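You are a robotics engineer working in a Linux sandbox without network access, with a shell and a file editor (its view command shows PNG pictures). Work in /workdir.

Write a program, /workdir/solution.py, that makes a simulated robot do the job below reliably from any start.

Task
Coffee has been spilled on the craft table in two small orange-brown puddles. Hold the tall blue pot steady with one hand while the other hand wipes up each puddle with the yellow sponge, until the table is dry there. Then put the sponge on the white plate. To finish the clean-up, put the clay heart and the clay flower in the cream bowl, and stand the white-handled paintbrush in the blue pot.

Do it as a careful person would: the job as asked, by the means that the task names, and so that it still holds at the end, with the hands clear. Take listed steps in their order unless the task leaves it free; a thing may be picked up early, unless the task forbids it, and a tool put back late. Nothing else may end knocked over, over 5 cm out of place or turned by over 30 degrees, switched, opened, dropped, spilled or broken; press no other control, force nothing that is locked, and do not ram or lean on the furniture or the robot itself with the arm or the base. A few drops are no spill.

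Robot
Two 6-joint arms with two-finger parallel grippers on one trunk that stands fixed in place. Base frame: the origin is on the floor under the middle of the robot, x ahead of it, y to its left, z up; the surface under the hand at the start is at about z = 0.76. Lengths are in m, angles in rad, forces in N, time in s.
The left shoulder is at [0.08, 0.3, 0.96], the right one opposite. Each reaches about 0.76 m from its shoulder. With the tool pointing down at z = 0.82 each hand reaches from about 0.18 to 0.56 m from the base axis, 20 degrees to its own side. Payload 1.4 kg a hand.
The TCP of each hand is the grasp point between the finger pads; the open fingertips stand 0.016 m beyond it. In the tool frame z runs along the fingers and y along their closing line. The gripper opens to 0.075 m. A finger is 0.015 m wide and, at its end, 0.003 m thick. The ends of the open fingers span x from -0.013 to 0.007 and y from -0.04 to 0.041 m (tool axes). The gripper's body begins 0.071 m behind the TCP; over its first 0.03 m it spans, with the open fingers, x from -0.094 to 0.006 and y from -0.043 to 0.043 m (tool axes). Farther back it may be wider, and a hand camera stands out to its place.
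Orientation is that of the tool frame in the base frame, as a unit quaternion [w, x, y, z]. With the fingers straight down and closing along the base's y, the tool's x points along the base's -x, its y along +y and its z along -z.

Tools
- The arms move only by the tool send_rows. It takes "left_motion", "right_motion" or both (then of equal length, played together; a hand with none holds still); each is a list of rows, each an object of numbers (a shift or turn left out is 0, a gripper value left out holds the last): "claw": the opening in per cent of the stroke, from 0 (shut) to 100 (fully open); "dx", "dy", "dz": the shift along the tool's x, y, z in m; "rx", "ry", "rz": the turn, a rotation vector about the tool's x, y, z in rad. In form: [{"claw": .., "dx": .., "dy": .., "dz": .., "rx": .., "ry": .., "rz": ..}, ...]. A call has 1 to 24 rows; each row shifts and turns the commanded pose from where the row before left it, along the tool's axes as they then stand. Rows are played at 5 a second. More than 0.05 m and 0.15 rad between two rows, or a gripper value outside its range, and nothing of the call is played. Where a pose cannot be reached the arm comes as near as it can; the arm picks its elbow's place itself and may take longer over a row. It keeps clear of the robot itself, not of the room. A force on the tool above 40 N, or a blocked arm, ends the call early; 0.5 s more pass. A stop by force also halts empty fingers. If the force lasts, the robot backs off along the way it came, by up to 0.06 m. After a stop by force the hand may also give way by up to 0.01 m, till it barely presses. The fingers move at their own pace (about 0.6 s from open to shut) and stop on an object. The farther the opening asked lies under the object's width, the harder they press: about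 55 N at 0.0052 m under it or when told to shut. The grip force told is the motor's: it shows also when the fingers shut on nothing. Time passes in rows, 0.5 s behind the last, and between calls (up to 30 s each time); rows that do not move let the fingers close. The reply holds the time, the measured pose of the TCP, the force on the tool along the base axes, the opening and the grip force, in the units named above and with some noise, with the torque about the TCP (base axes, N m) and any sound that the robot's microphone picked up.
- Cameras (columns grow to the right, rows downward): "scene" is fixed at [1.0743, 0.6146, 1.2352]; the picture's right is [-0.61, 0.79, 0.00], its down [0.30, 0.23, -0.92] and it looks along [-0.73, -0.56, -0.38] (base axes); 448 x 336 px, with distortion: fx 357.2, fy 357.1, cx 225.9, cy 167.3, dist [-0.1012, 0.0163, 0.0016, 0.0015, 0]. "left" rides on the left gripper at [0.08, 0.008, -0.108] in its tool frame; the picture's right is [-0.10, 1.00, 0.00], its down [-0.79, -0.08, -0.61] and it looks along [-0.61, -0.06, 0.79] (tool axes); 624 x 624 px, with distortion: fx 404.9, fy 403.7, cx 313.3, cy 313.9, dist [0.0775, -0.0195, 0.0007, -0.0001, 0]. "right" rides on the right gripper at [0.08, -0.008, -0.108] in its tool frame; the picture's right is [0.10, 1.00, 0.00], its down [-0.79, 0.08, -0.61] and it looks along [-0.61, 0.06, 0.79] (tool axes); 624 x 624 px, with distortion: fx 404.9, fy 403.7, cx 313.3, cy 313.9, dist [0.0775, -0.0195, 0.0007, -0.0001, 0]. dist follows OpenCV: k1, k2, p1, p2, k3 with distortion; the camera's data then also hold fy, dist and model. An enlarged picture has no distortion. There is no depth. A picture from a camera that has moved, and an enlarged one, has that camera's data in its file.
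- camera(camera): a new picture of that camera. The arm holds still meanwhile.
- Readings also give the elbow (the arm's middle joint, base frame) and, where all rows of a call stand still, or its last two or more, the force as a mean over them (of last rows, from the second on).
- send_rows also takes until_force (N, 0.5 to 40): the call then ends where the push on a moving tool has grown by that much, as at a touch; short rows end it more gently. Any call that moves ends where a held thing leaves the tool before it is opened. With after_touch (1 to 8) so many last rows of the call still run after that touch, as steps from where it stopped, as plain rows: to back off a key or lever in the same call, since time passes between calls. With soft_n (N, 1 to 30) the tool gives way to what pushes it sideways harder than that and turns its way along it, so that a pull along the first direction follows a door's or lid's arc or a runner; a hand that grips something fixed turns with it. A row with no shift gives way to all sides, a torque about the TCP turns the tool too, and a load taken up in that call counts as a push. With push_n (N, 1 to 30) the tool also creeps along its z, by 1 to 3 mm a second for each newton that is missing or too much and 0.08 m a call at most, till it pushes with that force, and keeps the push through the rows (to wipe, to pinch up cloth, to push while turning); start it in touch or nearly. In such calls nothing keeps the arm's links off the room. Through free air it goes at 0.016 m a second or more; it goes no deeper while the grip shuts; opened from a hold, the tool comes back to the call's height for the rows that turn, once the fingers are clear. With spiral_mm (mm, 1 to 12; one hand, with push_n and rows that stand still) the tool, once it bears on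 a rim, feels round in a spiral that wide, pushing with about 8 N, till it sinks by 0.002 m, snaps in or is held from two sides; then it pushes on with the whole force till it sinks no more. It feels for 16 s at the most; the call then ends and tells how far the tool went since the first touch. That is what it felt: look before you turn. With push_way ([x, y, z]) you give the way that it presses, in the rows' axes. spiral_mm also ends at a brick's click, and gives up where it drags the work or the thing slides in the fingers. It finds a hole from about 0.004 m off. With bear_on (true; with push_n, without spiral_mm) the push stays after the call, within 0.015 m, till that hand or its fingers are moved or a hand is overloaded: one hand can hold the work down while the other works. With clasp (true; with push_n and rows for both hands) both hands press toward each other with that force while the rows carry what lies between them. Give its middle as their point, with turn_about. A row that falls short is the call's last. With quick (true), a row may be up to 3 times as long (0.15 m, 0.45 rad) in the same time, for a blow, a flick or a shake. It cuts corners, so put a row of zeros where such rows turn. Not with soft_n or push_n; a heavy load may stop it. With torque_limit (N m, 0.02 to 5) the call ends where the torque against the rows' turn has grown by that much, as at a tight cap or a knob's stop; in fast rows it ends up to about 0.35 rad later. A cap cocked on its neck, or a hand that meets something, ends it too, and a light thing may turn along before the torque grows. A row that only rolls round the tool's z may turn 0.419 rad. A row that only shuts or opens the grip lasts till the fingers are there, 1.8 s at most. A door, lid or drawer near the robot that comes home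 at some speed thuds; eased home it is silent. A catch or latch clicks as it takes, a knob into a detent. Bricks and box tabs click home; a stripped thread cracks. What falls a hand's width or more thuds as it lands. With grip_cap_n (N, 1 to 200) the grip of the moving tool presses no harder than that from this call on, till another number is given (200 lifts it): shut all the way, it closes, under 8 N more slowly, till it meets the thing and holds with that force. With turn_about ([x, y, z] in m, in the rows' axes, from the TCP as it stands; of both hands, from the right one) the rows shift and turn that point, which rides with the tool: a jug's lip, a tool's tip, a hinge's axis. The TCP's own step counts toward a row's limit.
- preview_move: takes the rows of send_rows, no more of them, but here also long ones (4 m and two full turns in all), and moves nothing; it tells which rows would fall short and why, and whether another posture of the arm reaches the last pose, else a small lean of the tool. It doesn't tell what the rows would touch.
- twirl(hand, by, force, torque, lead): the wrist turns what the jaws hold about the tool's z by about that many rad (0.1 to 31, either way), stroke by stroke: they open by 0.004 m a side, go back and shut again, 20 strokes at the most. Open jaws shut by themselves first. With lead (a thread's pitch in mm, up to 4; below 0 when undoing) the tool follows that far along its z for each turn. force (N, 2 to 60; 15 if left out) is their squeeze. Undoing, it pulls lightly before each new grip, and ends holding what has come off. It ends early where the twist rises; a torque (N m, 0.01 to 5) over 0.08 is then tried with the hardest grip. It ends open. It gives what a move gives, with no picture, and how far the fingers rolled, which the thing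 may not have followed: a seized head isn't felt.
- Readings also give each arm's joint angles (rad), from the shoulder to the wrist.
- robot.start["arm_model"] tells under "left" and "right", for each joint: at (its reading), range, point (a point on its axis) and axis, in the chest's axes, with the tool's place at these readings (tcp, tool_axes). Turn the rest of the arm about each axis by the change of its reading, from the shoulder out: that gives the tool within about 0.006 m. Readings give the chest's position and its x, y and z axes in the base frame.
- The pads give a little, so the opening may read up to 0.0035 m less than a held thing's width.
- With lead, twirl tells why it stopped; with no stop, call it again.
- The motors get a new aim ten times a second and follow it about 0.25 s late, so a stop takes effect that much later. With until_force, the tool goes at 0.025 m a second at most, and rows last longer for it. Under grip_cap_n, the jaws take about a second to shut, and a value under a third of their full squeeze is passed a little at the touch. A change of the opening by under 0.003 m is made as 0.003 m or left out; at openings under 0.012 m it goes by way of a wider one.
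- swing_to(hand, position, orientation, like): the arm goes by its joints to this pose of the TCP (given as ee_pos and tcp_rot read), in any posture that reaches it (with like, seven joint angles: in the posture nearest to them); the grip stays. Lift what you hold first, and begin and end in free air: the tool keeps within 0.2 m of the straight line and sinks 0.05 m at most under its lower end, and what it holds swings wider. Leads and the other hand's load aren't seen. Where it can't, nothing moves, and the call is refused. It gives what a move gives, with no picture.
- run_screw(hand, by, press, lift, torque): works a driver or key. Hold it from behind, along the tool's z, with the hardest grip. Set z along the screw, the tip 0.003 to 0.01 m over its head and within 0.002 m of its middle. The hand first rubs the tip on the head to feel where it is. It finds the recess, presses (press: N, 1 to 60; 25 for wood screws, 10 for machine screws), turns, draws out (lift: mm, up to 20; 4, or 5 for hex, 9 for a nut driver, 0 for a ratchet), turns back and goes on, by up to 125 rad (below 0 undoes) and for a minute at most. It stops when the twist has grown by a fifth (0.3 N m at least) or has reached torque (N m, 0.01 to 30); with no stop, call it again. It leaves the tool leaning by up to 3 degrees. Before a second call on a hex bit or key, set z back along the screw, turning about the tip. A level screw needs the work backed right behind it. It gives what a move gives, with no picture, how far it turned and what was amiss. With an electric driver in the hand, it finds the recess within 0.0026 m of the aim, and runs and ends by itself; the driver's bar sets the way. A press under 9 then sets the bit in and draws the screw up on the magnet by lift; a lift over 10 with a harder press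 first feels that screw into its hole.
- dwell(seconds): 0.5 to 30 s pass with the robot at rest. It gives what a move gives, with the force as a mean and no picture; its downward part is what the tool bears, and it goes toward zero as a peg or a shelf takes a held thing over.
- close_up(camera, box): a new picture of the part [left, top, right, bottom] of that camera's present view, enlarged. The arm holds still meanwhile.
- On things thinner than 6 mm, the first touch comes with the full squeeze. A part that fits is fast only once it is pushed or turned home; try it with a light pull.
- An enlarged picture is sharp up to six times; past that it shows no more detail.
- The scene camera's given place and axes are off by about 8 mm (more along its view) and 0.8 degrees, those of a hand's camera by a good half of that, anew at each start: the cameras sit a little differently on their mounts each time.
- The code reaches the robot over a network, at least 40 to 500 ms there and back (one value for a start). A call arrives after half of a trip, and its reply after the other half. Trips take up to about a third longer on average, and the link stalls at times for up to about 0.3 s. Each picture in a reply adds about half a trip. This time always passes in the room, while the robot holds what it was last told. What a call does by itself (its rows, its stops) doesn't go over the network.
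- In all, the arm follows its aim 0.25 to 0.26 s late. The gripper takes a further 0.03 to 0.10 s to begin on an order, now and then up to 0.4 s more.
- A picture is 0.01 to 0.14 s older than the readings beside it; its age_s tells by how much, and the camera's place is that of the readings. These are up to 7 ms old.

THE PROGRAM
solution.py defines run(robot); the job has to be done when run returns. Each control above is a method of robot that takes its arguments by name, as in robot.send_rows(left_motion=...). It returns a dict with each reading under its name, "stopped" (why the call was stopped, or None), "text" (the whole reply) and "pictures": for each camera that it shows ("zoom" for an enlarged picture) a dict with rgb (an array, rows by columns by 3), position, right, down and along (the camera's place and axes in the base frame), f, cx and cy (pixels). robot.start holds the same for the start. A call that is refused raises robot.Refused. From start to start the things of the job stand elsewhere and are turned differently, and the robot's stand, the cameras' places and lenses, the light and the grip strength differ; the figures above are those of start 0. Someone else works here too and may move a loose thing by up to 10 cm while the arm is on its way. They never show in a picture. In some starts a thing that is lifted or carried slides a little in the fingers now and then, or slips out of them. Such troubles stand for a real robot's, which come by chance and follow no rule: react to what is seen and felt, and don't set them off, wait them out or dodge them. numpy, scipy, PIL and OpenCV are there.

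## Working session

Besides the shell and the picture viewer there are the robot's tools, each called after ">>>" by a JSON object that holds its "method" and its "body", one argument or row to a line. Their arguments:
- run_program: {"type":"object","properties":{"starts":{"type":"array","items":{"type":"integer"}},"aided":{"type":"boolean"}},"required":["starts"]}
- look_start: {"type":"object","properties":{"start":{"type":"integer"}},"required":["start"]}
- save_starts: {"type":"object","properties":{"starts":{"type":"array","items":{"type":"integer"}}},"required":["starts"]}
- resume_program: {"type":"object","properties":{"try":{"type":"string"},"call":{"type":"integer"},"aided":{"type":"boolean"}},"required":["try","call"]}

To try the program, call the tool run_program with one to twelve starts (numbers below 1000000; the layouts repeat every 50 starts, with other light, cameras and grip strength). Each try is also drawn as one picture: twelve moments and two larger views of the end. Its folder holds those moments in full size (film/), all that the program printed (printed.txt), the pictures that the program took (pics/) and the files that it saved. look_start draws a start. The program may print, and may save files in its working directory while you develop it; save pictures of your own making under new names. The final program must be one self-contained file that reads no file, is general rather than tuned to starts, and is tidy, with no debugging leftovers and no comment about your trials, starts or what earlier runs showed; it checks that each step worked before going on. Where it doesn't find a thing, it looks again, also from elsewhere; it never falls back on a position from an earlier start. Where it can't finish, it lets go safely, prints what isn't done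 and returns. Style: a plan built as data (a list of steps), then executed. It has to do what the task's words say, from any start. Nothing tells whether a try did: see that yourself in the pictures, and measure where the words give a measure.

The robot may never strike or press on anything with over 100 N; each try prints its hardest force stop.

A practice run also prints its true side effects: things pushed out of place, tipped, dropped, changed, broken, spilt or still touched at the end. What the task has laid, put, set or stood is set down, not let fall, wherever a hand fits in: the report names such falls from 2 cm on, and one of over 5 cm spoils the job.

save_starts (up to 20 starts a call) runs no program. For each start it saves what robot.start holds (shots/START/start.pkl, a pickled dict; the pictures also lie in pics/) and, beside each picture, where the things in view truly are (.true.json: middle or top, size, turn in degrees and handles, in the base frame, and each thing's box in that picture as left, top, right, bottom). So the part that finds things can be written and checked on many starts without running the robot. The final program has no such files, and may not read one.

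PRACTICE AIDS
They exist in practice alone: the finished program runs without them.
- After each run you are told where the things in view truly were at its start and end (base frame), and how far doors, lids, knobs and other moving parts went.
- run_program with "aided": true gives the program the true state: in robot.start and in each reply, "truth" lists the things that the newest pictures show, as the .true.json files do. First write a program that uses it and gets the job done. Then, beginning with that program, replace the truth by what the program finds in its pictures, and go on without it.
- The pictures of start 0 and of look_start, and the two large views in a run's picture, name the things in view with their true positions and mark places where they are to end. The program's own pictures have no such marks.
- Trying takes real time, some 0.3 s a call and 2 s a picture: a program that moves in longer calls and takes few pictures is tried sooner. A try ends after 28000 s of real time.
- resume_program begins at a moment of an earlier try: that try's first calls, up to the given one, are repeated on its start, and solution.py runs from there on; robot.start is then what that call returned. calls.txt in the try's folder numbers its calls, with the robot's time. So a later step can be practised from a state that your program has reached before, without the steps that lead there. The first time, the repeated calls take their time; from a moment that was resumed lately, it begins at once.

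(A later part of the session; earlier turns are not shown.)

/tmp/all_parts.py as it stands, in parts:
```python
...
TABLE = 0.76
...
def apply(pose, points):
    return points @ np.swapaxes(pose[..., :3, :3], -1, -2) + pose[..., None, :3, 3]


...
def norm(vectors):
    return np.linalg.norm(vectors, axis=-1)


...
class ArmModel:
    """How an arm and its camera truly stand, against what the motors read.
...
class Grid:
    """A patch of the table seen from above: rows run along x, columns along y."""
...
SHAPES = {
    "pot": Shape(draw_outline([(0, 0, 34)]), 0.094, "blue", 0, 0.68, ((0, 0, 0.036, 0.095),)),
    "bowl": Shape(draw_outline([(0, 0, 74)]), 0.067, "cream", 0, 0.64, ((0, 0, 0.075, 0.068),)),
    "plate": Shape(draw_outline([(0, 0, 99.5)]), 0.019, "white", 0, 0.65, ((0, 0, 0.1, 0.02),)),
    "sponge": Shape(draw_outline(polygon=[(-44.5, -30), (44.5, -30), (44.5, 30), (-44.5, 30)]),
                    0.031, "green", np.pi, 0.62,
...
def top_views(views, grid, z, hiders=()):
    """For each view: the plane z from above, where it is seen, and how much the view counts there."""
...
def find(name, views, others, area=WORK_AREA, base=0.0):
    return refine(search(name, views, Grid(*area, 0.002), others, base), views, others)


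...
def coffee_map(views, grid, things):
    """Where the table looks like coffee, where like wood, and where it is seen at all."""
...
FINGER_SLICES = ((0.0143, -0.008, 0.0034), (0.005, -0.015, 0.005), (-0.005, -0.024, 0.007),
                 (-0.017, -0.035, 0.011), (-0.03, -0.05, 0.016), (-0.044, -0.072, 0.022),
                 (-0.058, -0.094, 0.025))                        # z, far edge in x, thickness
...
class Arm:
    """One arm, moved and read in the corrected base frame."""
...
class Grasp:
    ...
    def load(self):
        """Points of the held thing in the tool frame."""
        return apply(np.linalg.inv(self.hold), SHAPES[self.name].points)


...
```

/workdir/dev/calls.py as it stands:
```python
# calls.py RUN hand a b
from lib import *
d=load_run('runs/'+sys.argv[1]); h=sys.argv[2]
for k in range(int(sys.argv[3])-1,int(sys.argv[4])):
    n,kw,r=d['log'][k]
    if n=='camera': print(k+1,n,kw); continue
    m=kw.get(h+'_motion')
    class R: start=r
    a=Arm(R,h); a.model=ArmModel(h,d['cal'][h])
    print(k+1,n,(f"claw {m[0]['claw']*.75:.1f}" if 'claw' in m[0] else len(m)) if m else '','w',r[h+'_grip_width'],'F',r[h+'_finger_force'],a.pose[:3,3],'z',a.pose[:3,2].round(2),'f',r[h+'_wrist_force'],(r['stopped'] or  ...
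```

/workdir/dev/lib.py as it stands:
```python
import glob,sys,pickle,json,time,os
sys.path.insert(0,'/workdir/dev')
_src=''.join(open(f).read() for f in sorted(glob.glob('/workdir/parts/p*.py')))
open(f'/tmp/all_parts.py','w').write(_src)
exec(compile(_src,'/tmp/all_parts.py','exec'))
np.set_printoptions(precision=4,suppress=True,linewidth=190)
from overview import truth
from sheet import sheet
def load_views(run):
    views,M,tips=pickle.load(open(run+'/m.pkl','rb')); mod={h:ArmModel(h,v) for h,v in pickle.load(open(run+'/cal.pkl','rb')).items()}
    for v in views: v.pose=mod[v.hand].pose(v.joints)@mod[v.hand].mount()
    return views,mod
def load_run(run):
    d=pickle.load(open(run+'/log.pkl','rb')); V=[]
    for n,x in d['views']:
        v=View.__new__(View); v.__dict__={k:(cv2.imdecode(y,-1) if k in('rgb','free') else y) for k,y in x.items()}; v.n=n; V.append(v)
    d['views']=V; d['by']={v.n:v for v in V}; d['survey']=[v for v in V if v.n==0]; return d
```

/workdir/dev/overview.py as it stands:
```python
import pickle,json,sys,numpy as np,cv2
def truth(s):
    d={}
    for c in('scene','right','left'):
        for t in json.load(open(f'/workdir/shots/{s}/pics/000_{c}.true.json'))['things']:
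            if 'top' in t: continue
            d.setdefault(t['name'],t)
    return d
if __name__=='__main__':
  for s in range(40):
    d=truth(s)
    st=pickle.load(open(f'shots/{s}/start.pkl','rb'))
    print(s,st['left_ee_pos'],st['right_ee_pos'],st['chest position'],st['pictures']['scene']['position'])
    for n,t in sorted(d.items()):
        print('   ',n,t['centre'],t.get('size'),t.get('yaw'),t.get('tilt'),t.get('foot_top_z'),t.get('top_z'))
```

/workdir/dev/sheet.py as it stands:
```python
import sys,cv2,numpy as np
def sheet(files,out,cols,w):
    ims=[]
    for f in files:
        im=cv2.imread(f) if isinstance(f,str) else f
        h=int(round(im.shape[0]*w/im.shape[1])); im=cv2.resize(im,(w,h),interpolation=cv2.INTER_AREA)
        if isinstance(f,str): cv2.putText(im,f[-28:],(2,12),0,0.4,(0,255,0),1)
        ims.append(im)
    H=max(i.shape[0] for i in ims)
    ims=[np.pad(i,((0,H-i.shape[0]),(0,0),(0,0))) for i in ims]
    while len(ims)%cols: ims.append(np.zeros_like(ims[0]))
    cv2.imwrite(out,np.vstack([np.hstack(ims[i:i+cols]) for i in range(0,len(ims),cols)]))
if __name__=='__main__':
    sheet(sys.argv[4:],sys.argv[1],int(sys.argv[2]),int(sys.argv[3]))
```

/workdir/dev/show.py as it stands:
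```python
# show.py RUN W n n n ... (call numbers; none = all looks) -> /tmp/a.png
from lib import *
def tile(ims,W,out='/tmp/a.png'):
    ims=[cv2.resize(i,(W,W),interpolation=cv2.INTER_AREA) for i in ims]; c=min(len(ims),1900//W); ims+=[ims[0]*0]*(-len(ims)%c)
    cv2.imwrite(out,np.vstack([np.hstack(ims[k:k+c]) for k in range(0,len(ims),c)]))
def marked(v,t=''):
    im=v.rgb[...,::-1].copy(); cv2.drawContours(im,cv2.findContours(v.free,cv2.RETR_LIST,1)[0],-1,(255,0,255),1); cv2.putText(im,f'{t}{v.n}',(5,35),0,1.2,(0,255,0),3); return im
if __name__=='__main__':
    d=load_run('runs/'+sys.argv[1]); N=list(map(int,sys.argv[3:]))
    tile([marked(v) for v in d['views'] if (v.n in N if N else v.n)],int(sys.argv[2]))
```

View /tmp/a.png

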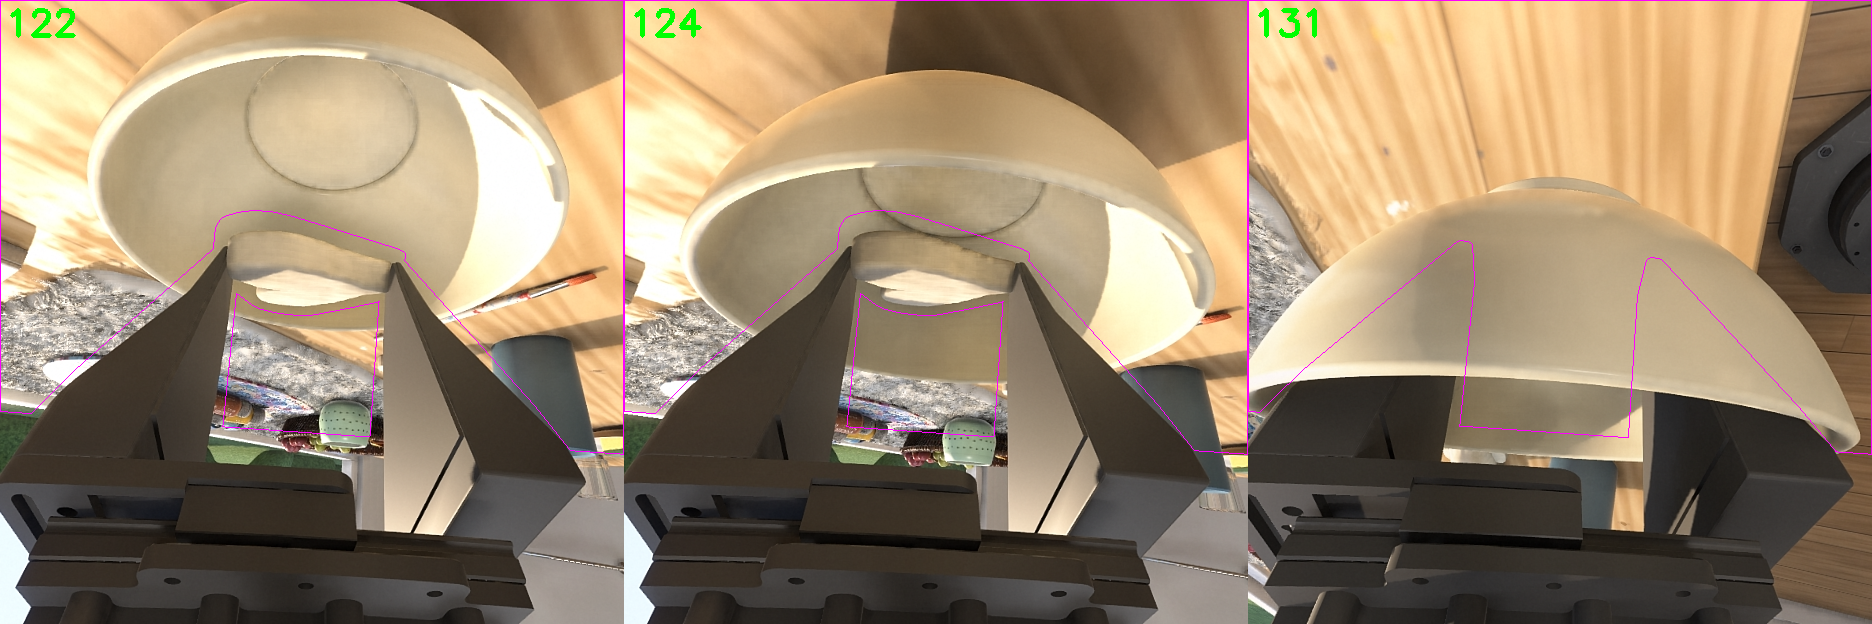

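```bash
cd /workdir && python3 - <<'E'
import sys; sys.path.insert(0,'dev')
from lib import *
import re
for run in sorted(glob.glob('runs/01[34]_*')):
    if not os.path.exists(run+'/log.pkl'): continue
    d=pickle.load(open(run+'/log.pkl','rb')); bowl=None
    for k,(n,kw,r) in enumerate(d['log']):
        for t in r.get('truth') or []:
            if t['name']=='cereal bowl' and 'centre' in t: bowl=np.array(t['centre'])
        m=kw.get('right_motion')
        if m and 'claw' in m[0] and bowl is not None and norm(np.array(r['right_ee_pos'])-bowl)<.06:
            class R: start=r
            a=Arm(R,'right'); a.model=ArmModel('right',d['cal']['right'])
            out=''
            for z,edge,th in (FINGER_SLICES[0],FINGER_SLICES[4],FINGER_SLICES[5]):
                p=apply(a.pose,np.array([(x,s*(a.opening/2+th),z) for x in(edge,.0065) for s in(-1,1)]))
                out+=' |'+' '.join(f'{norm(q[:2]-bowl[:2])*1e3:.0f}@{(q[2]-TABLE)*1e3:.0f}' for q in p)
            print(run[5:],f"held {d['log'][k-1][2]['right_grip_width']*1e3:.1f} ask {m[0]['claw']*.75:.1f} got {a.opening*1e3:.1f}",out)
E
python3 dev/calls.py 014_start54 left 31 62 | cut -c1-170
```

```text
013_start1 held 51.2 ask 61.9 got 62.1  |36@21 34@16 37@18 34@13 |57@75 61@68 49@62 52@55 |73@94 78@86 55@76 60@68
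013_start1 held 53.5 ask 62.4 got 62.5  |34@26 41@31 42@23 48@28 |50@78 51@84 60@66 62@72 |65@96 63@103 67@79 67@86
013_start16 held 50.2 ask 60.3 got 60.0  |41@29 31@23 40@21 27@15 |51@91 51@82 54@58 49@50 |59@115 63@105 62@71 60@60
013_start16 held 58.6 ask 67.4 got 67.6  |42@39 34@35 47@32 39@29 |52@98 48@94 67@71 63@67 |61@121 59@116 76@84 72@79
013_start18 held 48.6 ask 63.5 got 63.7  |34@22 42@26 31@13 40@17 |52@82 53@87 51@48 56@53 |62@106 61@112 61@59 64@65
013_start22 held 54.0 ask 63.8 got 63.6  |38@24 37@25 35@16 35@16 |54@84 52@85 54@52 53@53 |64@108 63@109 63@64 62@65
013_start22 held 52.5 ask 60.9 got 60.3  |48@40 55@46 40@28 50@34 |54@99 54@107 42@54 50@62 |62@124 59@133 51@62 58@71
013_start28 held 55.7 ask 66.2 got 65.8  |47@27 40@25 43@20 34@17 |62@88 59@84 54@57 47@54 |73@112 71@108 61@69 55@65
013_start28 held 52.3 ask 61.5 got 61.3  |35@34 34@34 39@25 38@26 |48@94 46@94 64@62 63@63 |56@117 54@118 74@74 72@74
013_start5 held 53.7 ask 63.2 got 63.6  |41@23 31@21 41@17 31@15 |58@80 52@78 58@58 50@56 |71@102 66@99 65@71 59@69
013_start5 held 53.0 ask 62.4 got 62.0  |51@43 43@38 46@32 36@27 |55@104 53@98 52@62 44@56 |61@130 62@123 60@72 54@65
014_start50 held 51.9 ask 60.8 got 60.9  |41@21 30@15 40@17 28@12 |64@74 60@67 51@61 45@54 |79@94 79@86 57@75 53@67
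014_start50 held 53.1 ask 61.2 got 61.2  |52@34 45@39 45@26 38@31 |69@94 55@101 53@59 40@66 |81@118 64@126 61@70 47@78
014_start52 held 54.4 ask 63.5 got 63.2  |39@22 31@18 42@19 35@15 |56@75 54@70 56@63 53@58 |71@94 71@89 62@77 61@71
014_start52 held 65.0 ask 74.8 got 74.9  |50@35 49@40 44@26 44@31 |66@95 59@102 56@60 53@67 |77@119 68@127 65@71 60@78
014_start54 held 53.0 ask 63.2 got 62.9  |37@20 37@18 35@16 35@14 |60@75 63@73 48@58 51@56 |76@95 79@93 55@72 58@69
014_start54 held 53.3 ask 62.4 got 62.4  |37@36 35@39 43@31 42@34 |52@91 46@94 63@73 59@77 |65@111 58@115 71@86 66@90
014_start63 held 53.2 ask 63.2 got 63.0  |35@22 38@19 33@15 37@12 |50@81 58@77 50@54 56@50 |62@104 70@100 58@67 65@62
014_start63 held 45.1 ask 58.2 got 58.1  |36@39 34@39 42@31 40@31 |46@99 44@99 68@68 66@68 |53@123 51@123 77@80 76@79
014_start66 held 56.0 ask 66.5 got 67.0  |42@27 39@27 39@17 36@17 |53@88 50@88 57@48 54@48 |61@113 58@114 67@58 64@58
014_start66 held 58.7 ask 67.3 got 67.7  |44@35 34@33 50@28 40@26 |54@94 46@91 71@68 64@65 |62@117 56@113 79@80 73@77
014_start68 held 51.0 ask 61.7 got 61.9  |31@22 39@27 30@17 39@22 |58@76 58@84 50@58 52@65 |74@96 71@104 58@70 58@79
014_start68 held 53.1 ask 61.5 got 61.1  |37@29 37@31 44@24 44@26 |49@86 45@89 65@64 63@67 |60@107 55@110 74@77 71@80
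014_start78 held 51.0 ask 61.7 got 61.9  |44@27 32@23 42@18 27@14 |54@89 49@82 57@55 48@48 |62@113 60@106 65@66 58@59
014_start78 held 64.9 ask 74.8 got 74.8  |52@36 53@41 46@27 47@32 |69@96 62@103 55@61 52@68 |80@120 71@128 63@71 59@79
014_start80 held 56.2 ask 66.5 got 66.1  |39@22 34@22 40@19 36@19 |62@75 57@75 56@62 51@62 |78@93 74@94 63@76 58@76
014_start80 held 58.9 ask 67.4 got 67.6  |44@35 33@34 50@31 40@30 |57@90 47@88 67@73 58@72 |69@110 61@108 74@87 66@85
014_start81 held 54.0 ask 63.8 got 61.3  |36@21 32@21 38@14 33@15 |53@80 48@80 58@53 54@54 |64@102 59@103 67@65 63@66
014_start88 held 54.2 ask 63.5 got 63.1  |38@23 32@20 40@16 33@13 |51@83 51@78 58@56 55@51 |61@106 63@100 66@69 64@63
014_start88 held 58.8 ask 67.3 got 67.7  |45@36 50@38 39@25 45@27 |53@96 57@99 49@53 55@56 |61@122 63@125 58@62 63@66
31 send_rows 20 w 0.0749 F 0.1 [0.4492 0.1366 0.8602] z [ 0.58 -0.05 -0.82] f [0.0, 1.1, 2.8]  []
32 camera {'camera': 'left'}
33 send_rows 5 w 0.0749 F 0.0 [0.4763 0.138  0.8135] z [ 0.57 -0.04 -0.82] f [-5.1, 2.1, 2.4]  []
34 send_rows 1 w 0.0749 F 0.1 [0.4807 0.1355 0.8132] z [ 0.58 -0.04 -0.82] f [-6.6, 3.0, 1.5]  []
35 camera {'camera': 'left'}
36 send_rows 4 w 0.0749 F 0.0 [0.4848 0.1343 0.7919] z [ 0.58 -0.05 -0.81] f [-0.9, 0.2, 3.4]  []
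37 send_rows 1 w 0.0749 F 0.0 [0.4809 0.1366 0.7883] z [ 0.57 -0.05 -0.82] f [0.5, -0.5, 2.7]  []
38 send_rows claw 37.0 w 0.0372 F 8.7 [0.482  0.1359 0.7886] z [ 0.58 -0.05 -0.81] f [0.1, -0.3, 1.8]  []
39 send_rows 10 w 0.0372 F 7.8 [0.476  0.1381 0.8023] z [ 0.56 -0.04 -0.83] f [-0.3, -0.4, -0.3] stopped in row 4 (left hand): the held thing left  []
40 dwell  w 0.0372 F 6.9 [0.476  0.1381 0.8023] z [ 0.56 -0.04 -0.83] f [0.0, -0.2, -0.1]  []
41 dwell  w 0.0372 F 7.9 [0.476  0.1381 0.8023] z [ 0.56 -0.04 -0.83] f [0.3, -0.4, -0.4]  []
42 send_rows  w 0.0372 F 7.7 [0.476  0.1381 0.8023] z [ 0.56 -0.04 -0.83] f [-0.5, -0.2, -0.9]  []
43 send_rows  w 0.0372 F 7.8 [0.476  0.1381 0.8023] z [ 0.56 -0.04 -0.83] f [0.8, -0.9, 0.0]  []
44 camera {'camera': 'right'}
45 send_rows  w 0.0372 F 8.0 [0.476  0.1381 0.8023] z [ 0.56 -0.04 -0.83] f [0.4, -0.7, -0.5]  []
46 camera {'camera': 'right'}
47 send_rows  w 0.0372 F 8.3 [0.476  0.1381 0.8023] z [ 0.56 -0.04 -0.83] f [0.4, -1.3, -0.6]  []
48 send_rows  w 0.0372 F 7.5 [0.476  0.1381 0.8023] z [ 0.56 -0.04 -0.83] f [0.2, -0.6, 1.1]  []
49 send_rows  w 0.0372 F 7.5 [0.476  0.1381 0.8023] z [ 0.56 -0.04 -0.83] f [-0.2, 0.2, -0.2]  []
50 send_rows  w 0.0372 F 7.5 [0.476  0.1381 0.8023] z [ 0.56 -0.04 -0.83] f [0.6, -0.1, -0.4]  []
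51 send_rows  w 0.0372 F 8.0 [0.476  0.1381 0.8023] z [ 0.56 -0.04 -0.83] f [0.1, 0.2, -0.8]  []
52 dwell  w 0.0372 F 7.6 [0.476  0.1381 0.8023] z [ 0.56 -0.04 -0.83] f [-0.3, 0.2, -0.4]  []
53 dwell  w 0.0372 F 7.9 [0.476  0.1381 0.8023] z [ 0.56 -0.04 -0.83] f [0.6, -0.3, -0.4]  []
54 dwell  w 0.0372 F 7.6 [0.476  0.1381 0.8023] z [ 0.56 -0.04 -0.83] f [0.8, 0.3, 0.6]  []
55 dwell  w 0.0372 F 7.6 [0.476  0.1381 0.8023] z [ 0.56 -0.04 -0.83] f [0.1, -0.3, 0.3]  []
56 send_rows 14 w 0.0372 F 7.6 [0.5102 0.0433 0.8208] z [ 0.54 -0.19 -0.82] f [-6.3, 3.9, 0.9]  []
57 send_rows 24 w 0.0372 F 8.4 [0.4768 0.0085 0.7892] z [ 0.58 -0.24 -0.78] f [2.1, -3.9, 1.3]  []
58 send_rows 24 w 0.0372 F 9.2 [ 0.4952 -0.0109  0.7876] z [ 0.56 -0.19 -0.81] f [0.4, -1.6, 3.0]  []
59 send_rows 24 w 0.0372 F 9.0 [ 0.5005 -0.0088  0.7863] z [ 0.55 -0.23 -0.8 ] f [0.9, -3.0, 3.3]  []
60 send_rows 16 w 0.0372 F 8.6 [0.513  0.034  0.7875] z [ 0.55 -0.21 -0.81] f [-6.7, 2.2, 3.4]  []
61 send_rows 5 w 0.0372 F 7.8 [0.5077 0.0399 0.8011] z [ 0.52 -0.19 -0.83] f [0.8, 1.3, -1.0] stopped in row 5 (left hand): the held thing left  []
62 dwell  w 0.0372 F 7.9 [0.5076 0.0399 0.8011] z [ 0.52 -0.19 -0.83] f [0.3, -0.5, 0.3]  []
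```

```bash
cd /workdir && free -m | head -2; cat /sys/fs/cgroup/memory.max /sys/fs/cgroup/memory.events 2>/dev/null; grep -E "puddles|cal " runs/014_start58/trace.txt | cut -c1-150; grep -h -E "^\[28\] puddles" runs/014_*/trace.txt | cut -c1-120; for s in 68 88 63 81; do grep -B4 -A3 "brush is not seen" runs/014_start$s/trace.txt | cut -c1-130; echo; done; grep -B4 -A2 "not seen where" runs/014_start66/trace.txt | cut -c1-130;  grep -B4 -A2 "plate is not seen where" runs/014_start63/trace.txt | cut -c1-130; grep -B4 -A2 "heart is not seen where" runs/014_start78/trace.txt | cut -c1-130
```

```text
               total        used        free      shared  buff/cache   available
Mem:            3984         349        2961          13         898        3635
[28] cal miss 1.51 views 14 14 ['left', 'right']
[28] puddles [(922, [0.537, 0.021])] [0.396 0.692]
look over the table: the two puddles are not seen
[56] cal miss 1.51 views 14 14 ['left', 'right']
[56] puddles [(937, [0.538, 0.02])] [0.398 0.708]
look over the table: the two puddles are not seen
[84] cal miss 1.47 views 14 14 ['left', 'right']
[84] puddles [(925, [0.537, 0.021])] [0.396 0.706]
look over the table: the two puddles are not seen
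Not done: look over the table; take the sponge; hold the pot steady; wipe the puddles dry; let go of the pot; put the sponge on the plate; put the cla
[28] puddles [(948, [0.437, -0.033]), (761, [0.547, 0.037])] [0.298 0.614]
[28] puddles [(940, [0.437, 0.02]), (738, [0.546, 0.089])] [0.298 0.614]
[28] puddles [(951, [0.489, 0.019]), (871, [0.598, 0.09])] [0.348 0.664]
[28] puddles [(922, [0.537, 0.021])] [0.396 0.692]
[28] puddles [(964, [0.539, 0.022]), (745, [0.649, 0.094])] [0.398 0.716]
[28] puddles [(923, [0.537, 0.021]), (870, [0.646, 0.091])] [0.398 0.712]
[28] puddles [(946, [0.486, 0.07]), (703, [0.594, 0.142])] [0.346 0.658]
[28] puddles [(995, [0.489, -0.031]), (816, [0.599, 0.041])] [0.348 0.668]
[28] puddles [(920, [0.49, -0.03]), (906, [0.6, 0.041])] [0.35  0.668]
[28] puddles [(943, [0.538, 0.068]), (906, [0.648, 0.14])] [0.396 0.712]
[28] puddles [(941, [0.537, 0.02]), (711, [0.645, 0.091])] [0.398 0.71 ]
[167]    see brush(0.422,-0.265,98) s1.08 v0.78
[168]    TRUTH moved brush [ 0.423 -0.267  0.764] [ 0.458 -0.222  0.764] 99.0 0
[170]    see brush(0.415,-0.258,101) s0.00 v0.73
[170]    see brush(0.461,-0.235,98) s0.80 v0.54
stand the paintbrush in the pot: the brush is not seen where it was
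[173]    see brush(0.455,-0.222,99) s0.99 v1.00
[174] grasp brush right w7 tilt15 c0.2 [ 0.054 -0.   ]
[176]    see brush(0.456,-0.221,98) s0.99 v1.00

[208] REARRANGE brush
[208] grasp brush right w7 tilt30 c0.3 [0.045 0.   ]
[211]    see brush(0.612,-0.298,-0) s0.54 v0.72
[211]    see brush(0.657,-0.295,3) s0.55 v0.97
stand the paintbrush in the pot: the brush is not seen where it was
[213]    see brush(0.603,-0.300,1) s0.94 v1.00
[214] REARRANGE brush
[214] grasp brush right w7 tilt30 c0.3 [0.045 0.   ]

[165] STEP stand the paintbrush in the pot
[166] grasp brush right w7 tilt35 c0.4 [ 0.056 -0.   ]
[169]    see brush(0.538,-0.217,-180) s0.63 v1.00
[172]    see brush(0.539,-0.220,179) s0.53 v0.88
stand the paintbrush in the pot: the brush is not seen where it was
[175]    see brush(0.536,-0.219,-179) s1.02 v1.00
[176] grasp brush right w7 tilt35 c0.4 [ 0.056 -0.   ]
[178]    see brush(0.538,-0.217,180) s0.63 v1.00

[208]    see brush(0.545,-0.157,-169) s0.70 v1.00
[209]    TRUTH moved brush [ 0.546 -0.156  0.764] [ 0.615 -0.139  0.764] -169.0 0
[211]    see brush(0.537,-0.162,-163) s0.17 v0.99
[211]    see brush(0.449,-0.187,19) s0.56 v0.46
stand the paintbrush in the pot: the brush is not seen where it was
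[214]    see brush(0.611,-0.141,-169) s1.02 v1.00
[215] grasp brush right w7 tilt35 c0.2 [ 0.041 -0.   ]
[217]    see brush(0.613,-0.142,-169) s0.79 v1.00

[30] grasp sponge left w60 tilt45 c0.3 [ 0.004 -0.   ]
[32]    see sponge(0.545,0.153,113) s0.87 v1.00
[35]    see sponge(0.545,0.157,116) s0.79 v0.45
[35]    see sponge(0.528,0.192,119) s0.64 v0.76
take the sponge: the sponge is not seen where it was
[38]    see sponge(0.544,0.157,112) s0.95 v1.00
[39] grasp sponge left w60 tilt45 c0.3 [ 0.004 -0.   ]
[81]    inhand sponge [ 0. -4.  0.] tilt None 24 w 0.036 at [0.586 0.332 0.883]
[82]    inhand sponge [ 4. -5.  2.] tilt None 1 w 0.036 at [0.47  0.426 0.808]
[83]    see plate(0.487,0.423,0) s0.53 v0.33
[85]    see plate(0.487,0.425,0) s0.52 v0.31
put the sponge on the plate: the plate is not seen where it was
[90]    see plate(0.473,0.431,0) s0.84 v0.64
[92]    see plate(0.475,0.434,0) s0.72 v0.70
[97] grasp heart right w52 tilt25 c1.4 [-0.002  0.005]
[101]    see heart(0.596,-0.322,-153) s0.72 v0.77
[104]    see heart(0.606,-0.313,-133) s0.43 v0.55
[104]    see heart(0.693,-0.214,-140) s0.44 v0.94
put the clay heart in the bowl: the heart is not seen where it was
[107]    see heart(0.596,-0.323,-152) s1.01 v1.00
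[108] grasp heart right w52 tilt25 c1.4 [-0.002  0.005]
```

```bash
cd /workdir && python3 - <<'E'
import sys; sys.path.insert(0,'dev')
from show import *
d=load_run('runs/014_start58'); views=d['survey'][:14]
things=[]
for n in SHAPES: things.append(find(n,views,things))
g=Grid((0.38,-0.2),(0.75,0.3),0.001); tot=np.zeros(g.shape+(4,))
for flat,seen,w in top_views(views,g,TABLE,things): tot+=np.dstack([flat,seen])*w[...,None]
im=(tot[...,:3]/np.maximum(tot[...,3:],1e-6)).astype(np.uint8)[::-1,::-1,::-1]
m=(np.moveaxis(coffee_map(views,g,things),0,-1)*255).astype(np.uint8)[::-1,::-1,::-1]
top=np.hstack([im,m]); row=np.hstack([cv2.resize(marked(views[k]),(250,250)) for k in(0,1,4,6)])
cv2.imwrite('/tmp/a.png',np.vstack([top,row]))
E
```

```text
(no output)
```

View /tmp/a.png

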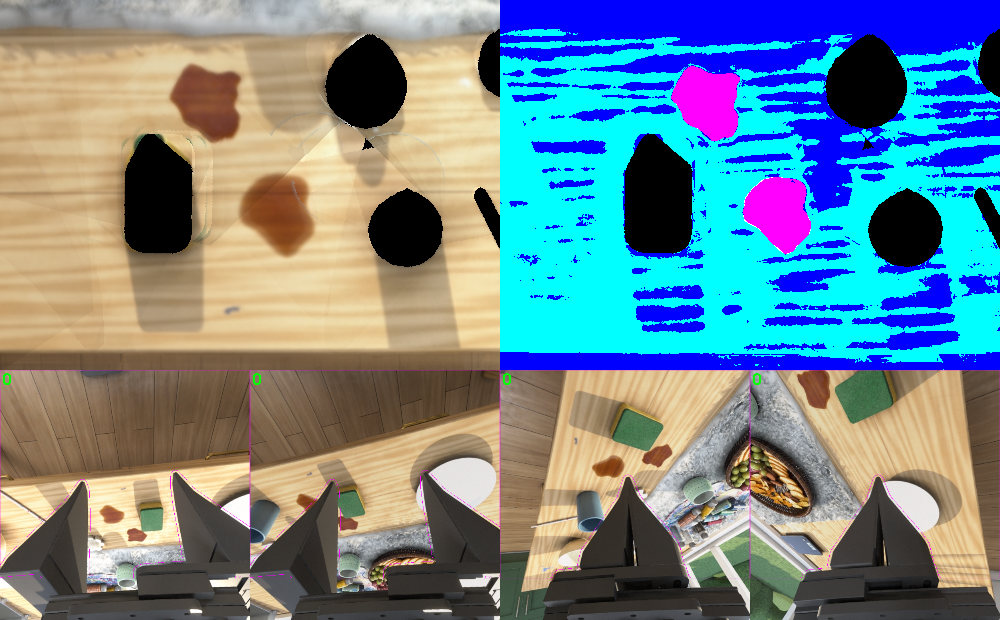

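```bash
cd /workdir && wc -l parts/*.py dev/*.py && cat parts/p1_kin.py parts/p2_view.py
```

```text
   187 parts/p1_kin.py
   173 parts/p2_view.py
   278 parts/p3_find.py
    84 parts/p4_room.py
   106 parts/p5_arm.py
   349 parts/p6_plan.py
   159 parts/p7_look.py
   286 parts/p8_steps.py
    46 parts/p9_run.py
    60 dev/ba0.py
    29 dev/ba1.py
    18 dev/ba2.py
    69 dev/base.py
    10 dev/calls.py
    16 dev/e2.py
    17 dev/e3.py
    10 dev/e4.py
    13 dev/e5.py
    18 dev/e6.py
    43 dev/e7.py
     7 dev/ed.py
    17 dev/kin0.py
    18 dev/layouts.py
    17 dev/lib.py
    15 dev/overview.py
    26 dev/rec.py
    14 dev/sheet.py
    10 dev/show.py
    23 dev/t_cal.py
    15 dev/t_check.py
    14 dev/t_false.py
    14 dev/t_find.py
    21 dev/t_inhand.py
    13 dev/t_ov.py
    27 dev/t_plan.py
    14 dev/t_room.py
    17 dev/t_shape.py
    10 dev/t_stiff.py
    72 dev/trace.py
    39 dev/truepose.py
  2374 total
"""Clean up the craft table: wipe the coffee, then put away sponge, clay pieces and brush.

The program first calibrates both arms from overlapping pictures of the table.  All
later poses are 4 x 4 matrices in that corrected base frame.  The job is the list PLAN
at the end of the file; each step looks, acts, and checks its own result.
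"""
from collections import Counter
from dataclasses import dataclass, replace
from functools import lru_cache
from itertools import combinations, product

import cv2
import numpy as np
from scipy.optimize import least_squares
from scipy.spatial import cKDTree
from scipy.spatial.distance import cdist
from scipy.spatial.transform import Rotation

# --------------------------------------------------------------------------- poses

TABLE = 0.76
SIDE = {"left": 1, "right": -1}
DEG = np.pi / 180


def turn(axis, angle):
    """Rotation about the axis 'x', 'y' or 'z'; an array of angles gives an array of poses."""
    angle = np.asarray(angle, float)
    i, j = {"x": (1, 2), "y": (2, 0), "z": (0, 1)}[axis]
    pose = np.tile(np.eye(4), angle.shape + (1, 1))
    pose[..., i, i] = pose[..., j, j] = np.cos(angle)
    pose[..., j, i] = np.sin(angle)
    pose[..., i, j] = -np.sin(angle)
    return pose


def shift(x=0.0, y=0.0, z=0.0):
    way = np.stack(np.broadcast_arrays(x, y, z), -1)
    pose = np.tile(np.eye(4), way.shape[:-1] + (1, 1))
    pose[..., :3, 3] = way
    return pose


def make_pose(position, rotation):
    pose = shift(*position)
    pose[:3, :3] = rotation.as_matrix()
    return pose


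def twist_pose(twist):
    return make_pose(twist[:3], Rotation.from_rotvec(twist[3:]))


def twist_between(a, b):
    """Shift and rotation vector that lead from pose a to pose b, in a's axes."""
    step = np.linalg.inv(a) @ b
    return np.r_[step[:3, 3], Rotation.from_matrix(step[:3, :3]).as_rotvec()]


def apply(pose, points):
    return points @ np.swapaxes(pose[..., :3, :3], -1, -2) + pose[..., None, :3, 3]


def at_height(xy, z):
    xy = np.asarray(xy, float)
    return np.concatenate([xy, np.broadcast_to(z, xy.shape[:-1])[..., None]], -1)


def heading(angle):
    return np.stack([np.cos(angle), np.sin(angle)], -1)


def norm(vectors):
    return np.linalg.norm(vectors, axis=-1)


def wrap(angle, period=2 * np.pi):
    return (angle + period / 2) % period - period / 2


def every(*choices):
    """All combinations of the choices, as one array for each of them."""
    return np.array(list(product(*choices)), float).T


def tool_pose(position, yaw, tilt, bank=0.0, roll=0.0):
    """Fingers down and then swung forward by tilt, where forward is the heading yaw."""
    place = shift(*np.moveaxis(np.asarray(position, float), -1, 0))
    return place @ turn("z", yaw) @ turn("x", bank) @ turn("y", np.pi - tilt) @ turn("z", roll)


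# ---------------------------------------------------------------------- kinematics
# Joint angles are kept with the right arm's signs for both arms.

SHOULDER = {hand: np.array([0.06, 0.3 * side, 0.96]) for hand, side in SIDE.items()}
SHOULDER_OUT, UPPER_ARM, FOREARM, WRIST_LINK = 0.02, 0.264, (0.245, 0.06), 0.074
WRIST_TO_TOOL = turn("y", np.pi / 2) @ shift(0.044, 0, 0.1663)
JOINT_LOW = np.array([-1.5, -1.536, 0.035, -1.536, 0.035, -2.059])
JOINT_HIGH = np.array([1.5, 2.059, 3.054, 1.536, 3.106, 2.059])
STRAIGHT_ELBOW = np.arctan2(FOREARM[1], FOREARM[0])


def link_frames(hand, q):
    """Frames at the elbow, the wrist's pitch joint, the wrist's centre and the tool."""
    q = np.moveaxis(q, -1, 0)
    elbow = (shift(*SHOULDER[hand]) @ turn("z", q[0]) @ shift(SHOULDER_OUT)
             @ turn("y", q[1]) @ shift(z=UPPER_ARM))
    pitch = elbow @ turn("y", q[2] - np.pi / 2) @ shift(FOREARM[0], 0, FOREARM[1])
    wrist = pitch @ turn("y", q[3]) @ shift(WRIST_LINK)
    tool = wrist @ turn("z", np.pi / 2 - q[4]) @ turn("x", q[5]) @ WRIST_TO_TOOL
    return elbow, pitch, wrist, tool


def forward(hand, q):
    return link_frames(hand, q)[-1]


def inverse(hand, pose):
    """Joint angles for the pose; out of reach, the elbow comes out straight."""
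    wrist = pose @ np.linalg.inv(WRIST_TO_TOOL)
    x, y, z = np.moveaxis(wrist[..., :3, 3] - SHOULDER[hand], -1, 0)
    base = np.arctan2(y, x)
    m = turn("z", -base) @ wrist
    pitch = np.arctan2(-m[..., 2, 0], m[..., 0, 0])
    out = np.hypot(x, y) - SHOULDER_OUT - WRIST_LINK * np.cos(pitch)
    up = z + WRIST_LINK * np.sin(pitch)
    fore = np.hypot(*FOREARM)
    cos = np.clip((out**2 + up**2 - UPPER_ARM**2 - fore**2) / (2 * UPPER_ARM * fore), -1, 1)
    bend = np.arccos(cos)
    shoulder = np.arctan2(out, up) - np.arctan2(fore * np.sin(bend), UPPER_ARM + fore * cos)
    elbow = bend + STRAIGHT_ELBOW
    return np.stack([base, shoulder, elbow, pitch - shoulder - elbow + np.pi / 2,
                     np.arccos(np.clip(m[..., 1, 0], -1, 1)),
                     np.arctan2(-m[..., 1, 2], m[..., 1, 1])], -1)


def azimuth(hand, point):
    return np.arctan2(point[1] - SHOULDER[hand][1], point[0] - SHOULDER[hand][0])


def joint_room(q):
    """Angle left to the nearest joint limit, or to a nearly straight elbow."""
    room = np.minimum(q - JOINT_LOW, JOINT_HIGH - q).min(-1)
    return np.minimum(room, q[..., 2] - STRAIGHT_ELBOW - 0.4)


class ArmModel:
    """How an arm and its camera truly stand, against what the motors read.

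    The values are six joint offsets, four sags under the arm's weight, the camera's
    shift and turn on its mount, and a shift of the whole arm.
    """
    EXPECTED = np.r_[np.zeros(6), 0.019, 0.012, 0.008, 0.01, np.zeros(9)]
    SPREAD = np.r_[[0.003] * 3, [0.05] * 3, 0.005, 0.005, 0.002, 0.003,
                   [0.006] * 3, [0.007] * 3, [0.03] * 3]

    def __init__(self, hand, values=EXPECTED):
        self.hand, self.values = hand, values.copy()

    def joint_error(self, q):
        fore = q[..., 1] + q[..., 2] - np.pi / 2
        wrist = np.cos(fore + q[..., 3]) * np.sin(q[..., 4])
        elbow = 0.25 * np.cos(fore - STRAIGHT_ELBOW) + 0.085 * wrist
        loads = np.stack([0.4 * np.sin(q[..., 1]) + elbow, elbow, wrist,
                          np.cos(q[..., 4]) * np.sin(fore + q[..., 3])], -1)
        error = np.zeros_like(q) + self.values[:6]
        error[..., 1:5] += loads * self.values[6:10]
        return error

    def pose(self, q):
        """The true tool pose at these readings."""
        return shift(*self.values[16:]) @ forward(self.hand, q + self.joint_error(q))

    def joints(self, pose):
        """The readings at which the tool truly has this pose."""
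        q = inverse(self.hand, shift(*-self.values[16:]) @ pose)
        return q - self.joint_error(q)

    def mount(self):
        """The camera's pose in the tool frame."""
        side = SIDE[self.hand]
        axes = [[-0.0974 * side, 0.9952, 0.0], [-0.7873, -0.077 * side, -0.6117],
                [-0.6088, -0.0596 * side, 0.7911]]
        return make_pose(self.values[10:13] + [0.08, 0.0078 * side, -0.108],
                         Rotation.from_rotvec(self.values[13:16]) * Rotation.from_matrix(axes).inv())


# ------------------------------------------------------------------------ pictures

def blur(image, sigma):
    return cv2.GaussianBlur(np.asarray(image, np.float32), (0, 0), sigma)


def grow(mask, pixels):
    """The mask widened by so many pixels, or narrowed if the number is negative."""
    disc = cv2.getStructuringElement(cv2.MORPH_ELLIPSE, (2 * abs(pixels) + 1,) * 2)
    return (cv2.dilate if pixels > 0 else cv2.erode)(mask.astype(np.uint8), disc) > 0


class Grid:
    """A patch of the table seen from above: rows run along x, columns along y."""

    def __init__(self, low, high, step):
        self.low, self.step = np.asarray(low, float), step
        self.xy = np.stack(np.meshgrid(*(np.arange(a, b, step) for a, b in zip(low, high)),
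                                       indexing="ij"), -1)
        self.shape = self.xy.shape[:2]


class View:
    """A picture, the true pose of its camera, and the pixels that the hand leaves free."""

    def __init__(self, picture, hand=None):
        self.rgb, self.hand = np.ascontiguousarray(picture["rgb"]), hand
        self.focal = np.array([picture["f"], picture.get("fy", picture["f"])])
        self.centre = np.array([picture["cx"], picture["cy"]])
        self.dist = np.array(picture.get("dist", np.zeros(5)), float)
        axes = Rotation.from_matrix([picture["right"], picture["down"], picture["along"]]).inv()
        self.pose = make_pose(picture["position"], axes)
        self.free = np.ones(self.rgb.shape[:2], np.uint8)
        if hand:
            self.joints = inverse(hand, self.pose @ np.linalg.inv(ArmModel(hand).mount()))

    def project(self, points):
        """Pixels of base-frame points; those far outside the lens's field go far off the picture."""
        x, y, z = np.moveaxis((points - self.pose[:3, 3]) @ self.pose[:3, :3], -1, 0)
        x, y = x / np.maximum(z, 1e-3), y / np.maximum(z, 1e-3)
        k1, k2, p1, p2, _ = self.dist
        r = np.minimum(x * x + y * y, 1.5)
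        gain = 1 + k1 * r + k2 * r * r + np.clip(2 * (p1 * y + p2 * x), -0.01, 0.01)
        return np.stack([x * gain + p2 * r, y * gain + p1 * r], -1) * self.focal + self.centre

    def rays(self, pixels):
        """Directions in the camera's own axes."""
        lens = np.array([[self.focal[0], 0, self.centre[0]], [0, self.focal[1], self.centre[1]], [0, 0, 1]])
        flat = cv2.undistortPoints(np.array(pixels, float).reshape(-1, 1, 2), lens, self.dist)
        return at_height(flat[:, 0], 1.0)

    def footprint(self, points):
        """Length of a level surface at these points that one pixel covers."""
        way = self.pose[:3, 3] - points
        return (way**2).sum(-1) / np.maximum(way[..., 2], 1e-4) / self.focal[0]

    def from_above(self, image, grid, z):
        """The image laid on the level plane z, and where that is really seen."""
        points = at_height(grid.xy, z)
        pixels = self.project(points).astype(np.float32)
        seen = cv2.remap(self.free, pixels, None, cv2.INTER_NEAREST) > 0
        steep = self.pose[2, 3] - z > 0.3 * norm(grid.xy - self.pose[:2, 3])
        flat = cv2.remap(image, pixels, None, cv2.INTER_LINEAR, borderMode=cv2.BORDER_REPLICATE)
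        return flat, seen & steep & (self.footprint(points) < 0.003)


def meet_level(poses, rays, z):
    """Where rays, given in the axes of their cameras' poses, meet the level plane z."""
    way = (poses[..., :3, :3] @ rays[..., None])[..., 0]
    return poses[..., :2, 3] + way[..., :2] * ((z - poses[..., 2, 3]) / way[..., 2])[..., None]


# --------------------------------------------------------------------- calibration

OPEN_TIPS = np.array([[0.0053, -0.0385, 0.016], [0.0053, 0.0385, 0.016]])


def gripper_mask(views):
    """Pixels that stay dark and grey in all these views of one hand at one opening."""
    images = np.array([blur(view.rgb, 1) for view in views])
    dark = ((images.max(-1) < 125) & (np.ptp(images, axis=-1) < 36)).all(0)
    _, labels = cv2.connectedComponents(grow(grow(dark, -1), 1).astype(np.uint8))
    low = labels[len(labels) * 2 // 3:]
    return np.isin(labels, 1 + np.flatnonzero(np.bincount(low.ravel())[1:] > 2000))


def fingertip_rays(view, mask):
    """Camera rays to the two open fingertips: the highest points of the gripper's mask."""
    mask = mask.copy()
    tips = []
    for _ in range(2):
        row = mask.any(1).argmax()
        first = mask[row].argmax()
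        near = np.flatnonzero(mask[row:row + 2].any(0) & (abs(np.arange(mask.shape[1]) - first) < 12))
        tips.append([near.mean() if len(near) else 0, row - 0.5])
        mask[:, max(first - 110, 0):first + 110] = False
    return view.rays(sorted(tips))


def table_features(view):
    """Marks on the table in a view: their places, descriptors and camera rays."""
    grid = Grid((0.28, -0.75), (0.86, 0.75), 0.001)
    flat, seen = view.from_above(view.rgb, grid, TABLE)

    def smooth(image, sigma):
        return blur(image * seen, sigma) / (blur(seen, sigma) + 1e-4)

    light = np.log(flat[..., 1:].mean(-1) + 10)
    detail = smooth(light, 1.2) - smooth(light, 6)
    detail *= seen / np.sqrt(smooth(detail**2, 10) + 1e-4)
    grey = np.clip(128 + 45 * detail, 0, 255).astype(np.uint8)
    sift = cv2.SIFT_create(2500, contrastThreshold=0.02, edgeThreshold=15)
    spots = sorted({(*k.pt, max(k.size, 4)) for k in sift.detect(grey, grow(seen, -7).astype(np.uint8))})
    if len(spots) < 20:
        return None
    spots, descriptors = sift.compute(grey, [cv2.KeyPoint(*spot, 0) for spot in spots])
    xy = grid.low + np.array([spot.pt[::-1] for spot in spots]) * grid.step
    return xy, descriptors, (at_height(xy, TABLE) - view.pose[:3, 3]) @ view.pose[:3, :3]


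def match_views(views):
    """Marks seen in two views: both views' numbers and both rays."""
    features = [table_features(view) for view in views]
    matches = []
    for i, j in combinations([k for k, found in enumerate(features) if found], 2):
        (xy_a, desc_a, rays_a), (xy_b, desc_b, rays_b) = features[i], features[j]
        near = (norm(xy_a[:, None] - xy_b) < 0.09).astype(np.uint8)
        pairs = np.array([(m[0].queryIdx, m[0].trainIdx)
                          for m in cv2.BFMatcher().knnMatch(desc_a, desc_b, 2, mask=near)
                          if len(m) == 2 and m[0].distance < min(250, 0.72 * m[1].distance)])
        if len(pairs) < 15:
            continue
        _, agree = cv2.findHomography(xy_a[pairs[:, 0]], xy_b[pairs[:, 1]], cv2.RANSAC, 0.003)
        if agree is not None and agree.sum() >= 15:
            pairs = pairs[agree.ravel() > 0]
            matches += [(i, j, rays_a[a], rays_b[b]) for a, b in pairs[::1 + len(pairs) // 120]]
    return [np.array(column) for column in zip(*matches)]


def fit_arms(views, matches, tips):
    """Arm models under which all views agree on the table, and the typical miss that is left."""
    first, second, rays_a, rays_b = matches
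    size = len(ArmModel.SPREAD)
    joints = np.array([view.joints for view in views])
    is_left = np.array([view.hand == "left" for view in views])[:, None, None]

    def models(x):
        return {hand: ArmModel(hand, ArmModel.EXPECTED + ArmModel.SPREAD * x[k * size:(k + 1) * size])
                for k, hand in enumerate(SIDE)}

    def misses(x):
        poses = np.where(is_left, *(model.pose(joints) @ model.mount() for model in models(x).values()))
        apart = meet_level(poses[first], rays_a, TABLE) - meet_level(poses[second], rays_b, TABLE)
        height = (poses[first, 2, 3] + poses[second, 2, 3]) / 2 - TABLE
        return apart * (0.3 / height)[:, None]

    def residuals(x, weight):
        parts = [x, (misses(x) * weight).ravel()]
        for hand, model in models(x).items():
            q = np.mean([view.joints for view in views if view.hand == hand], 0)
            parts.append((model.pose(q) - forward(hand, q))[:3, 3] / 0.005)
            if hand in tips:
                seen = meet_level(model.mount(), tips[hand], OPEN_TIPS[:, 2])
                parts.append((seen - OPEN_TIPS[:, :2]).ravel() / 0.0004)
        return np.concatenate(parts)

    x = np.zeros(2 * size)
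    for scale in (0.1, 0.005, 0.002, 0.0015):
        weight = 1 / np.hypot(1, norm(misses(x)) / scale)[:, None] / 0.006
        x = least_squares(residuals, x, args=(weight,), max_nfev=6).x
    return models(x), np.median(norm(misses(x)))
```

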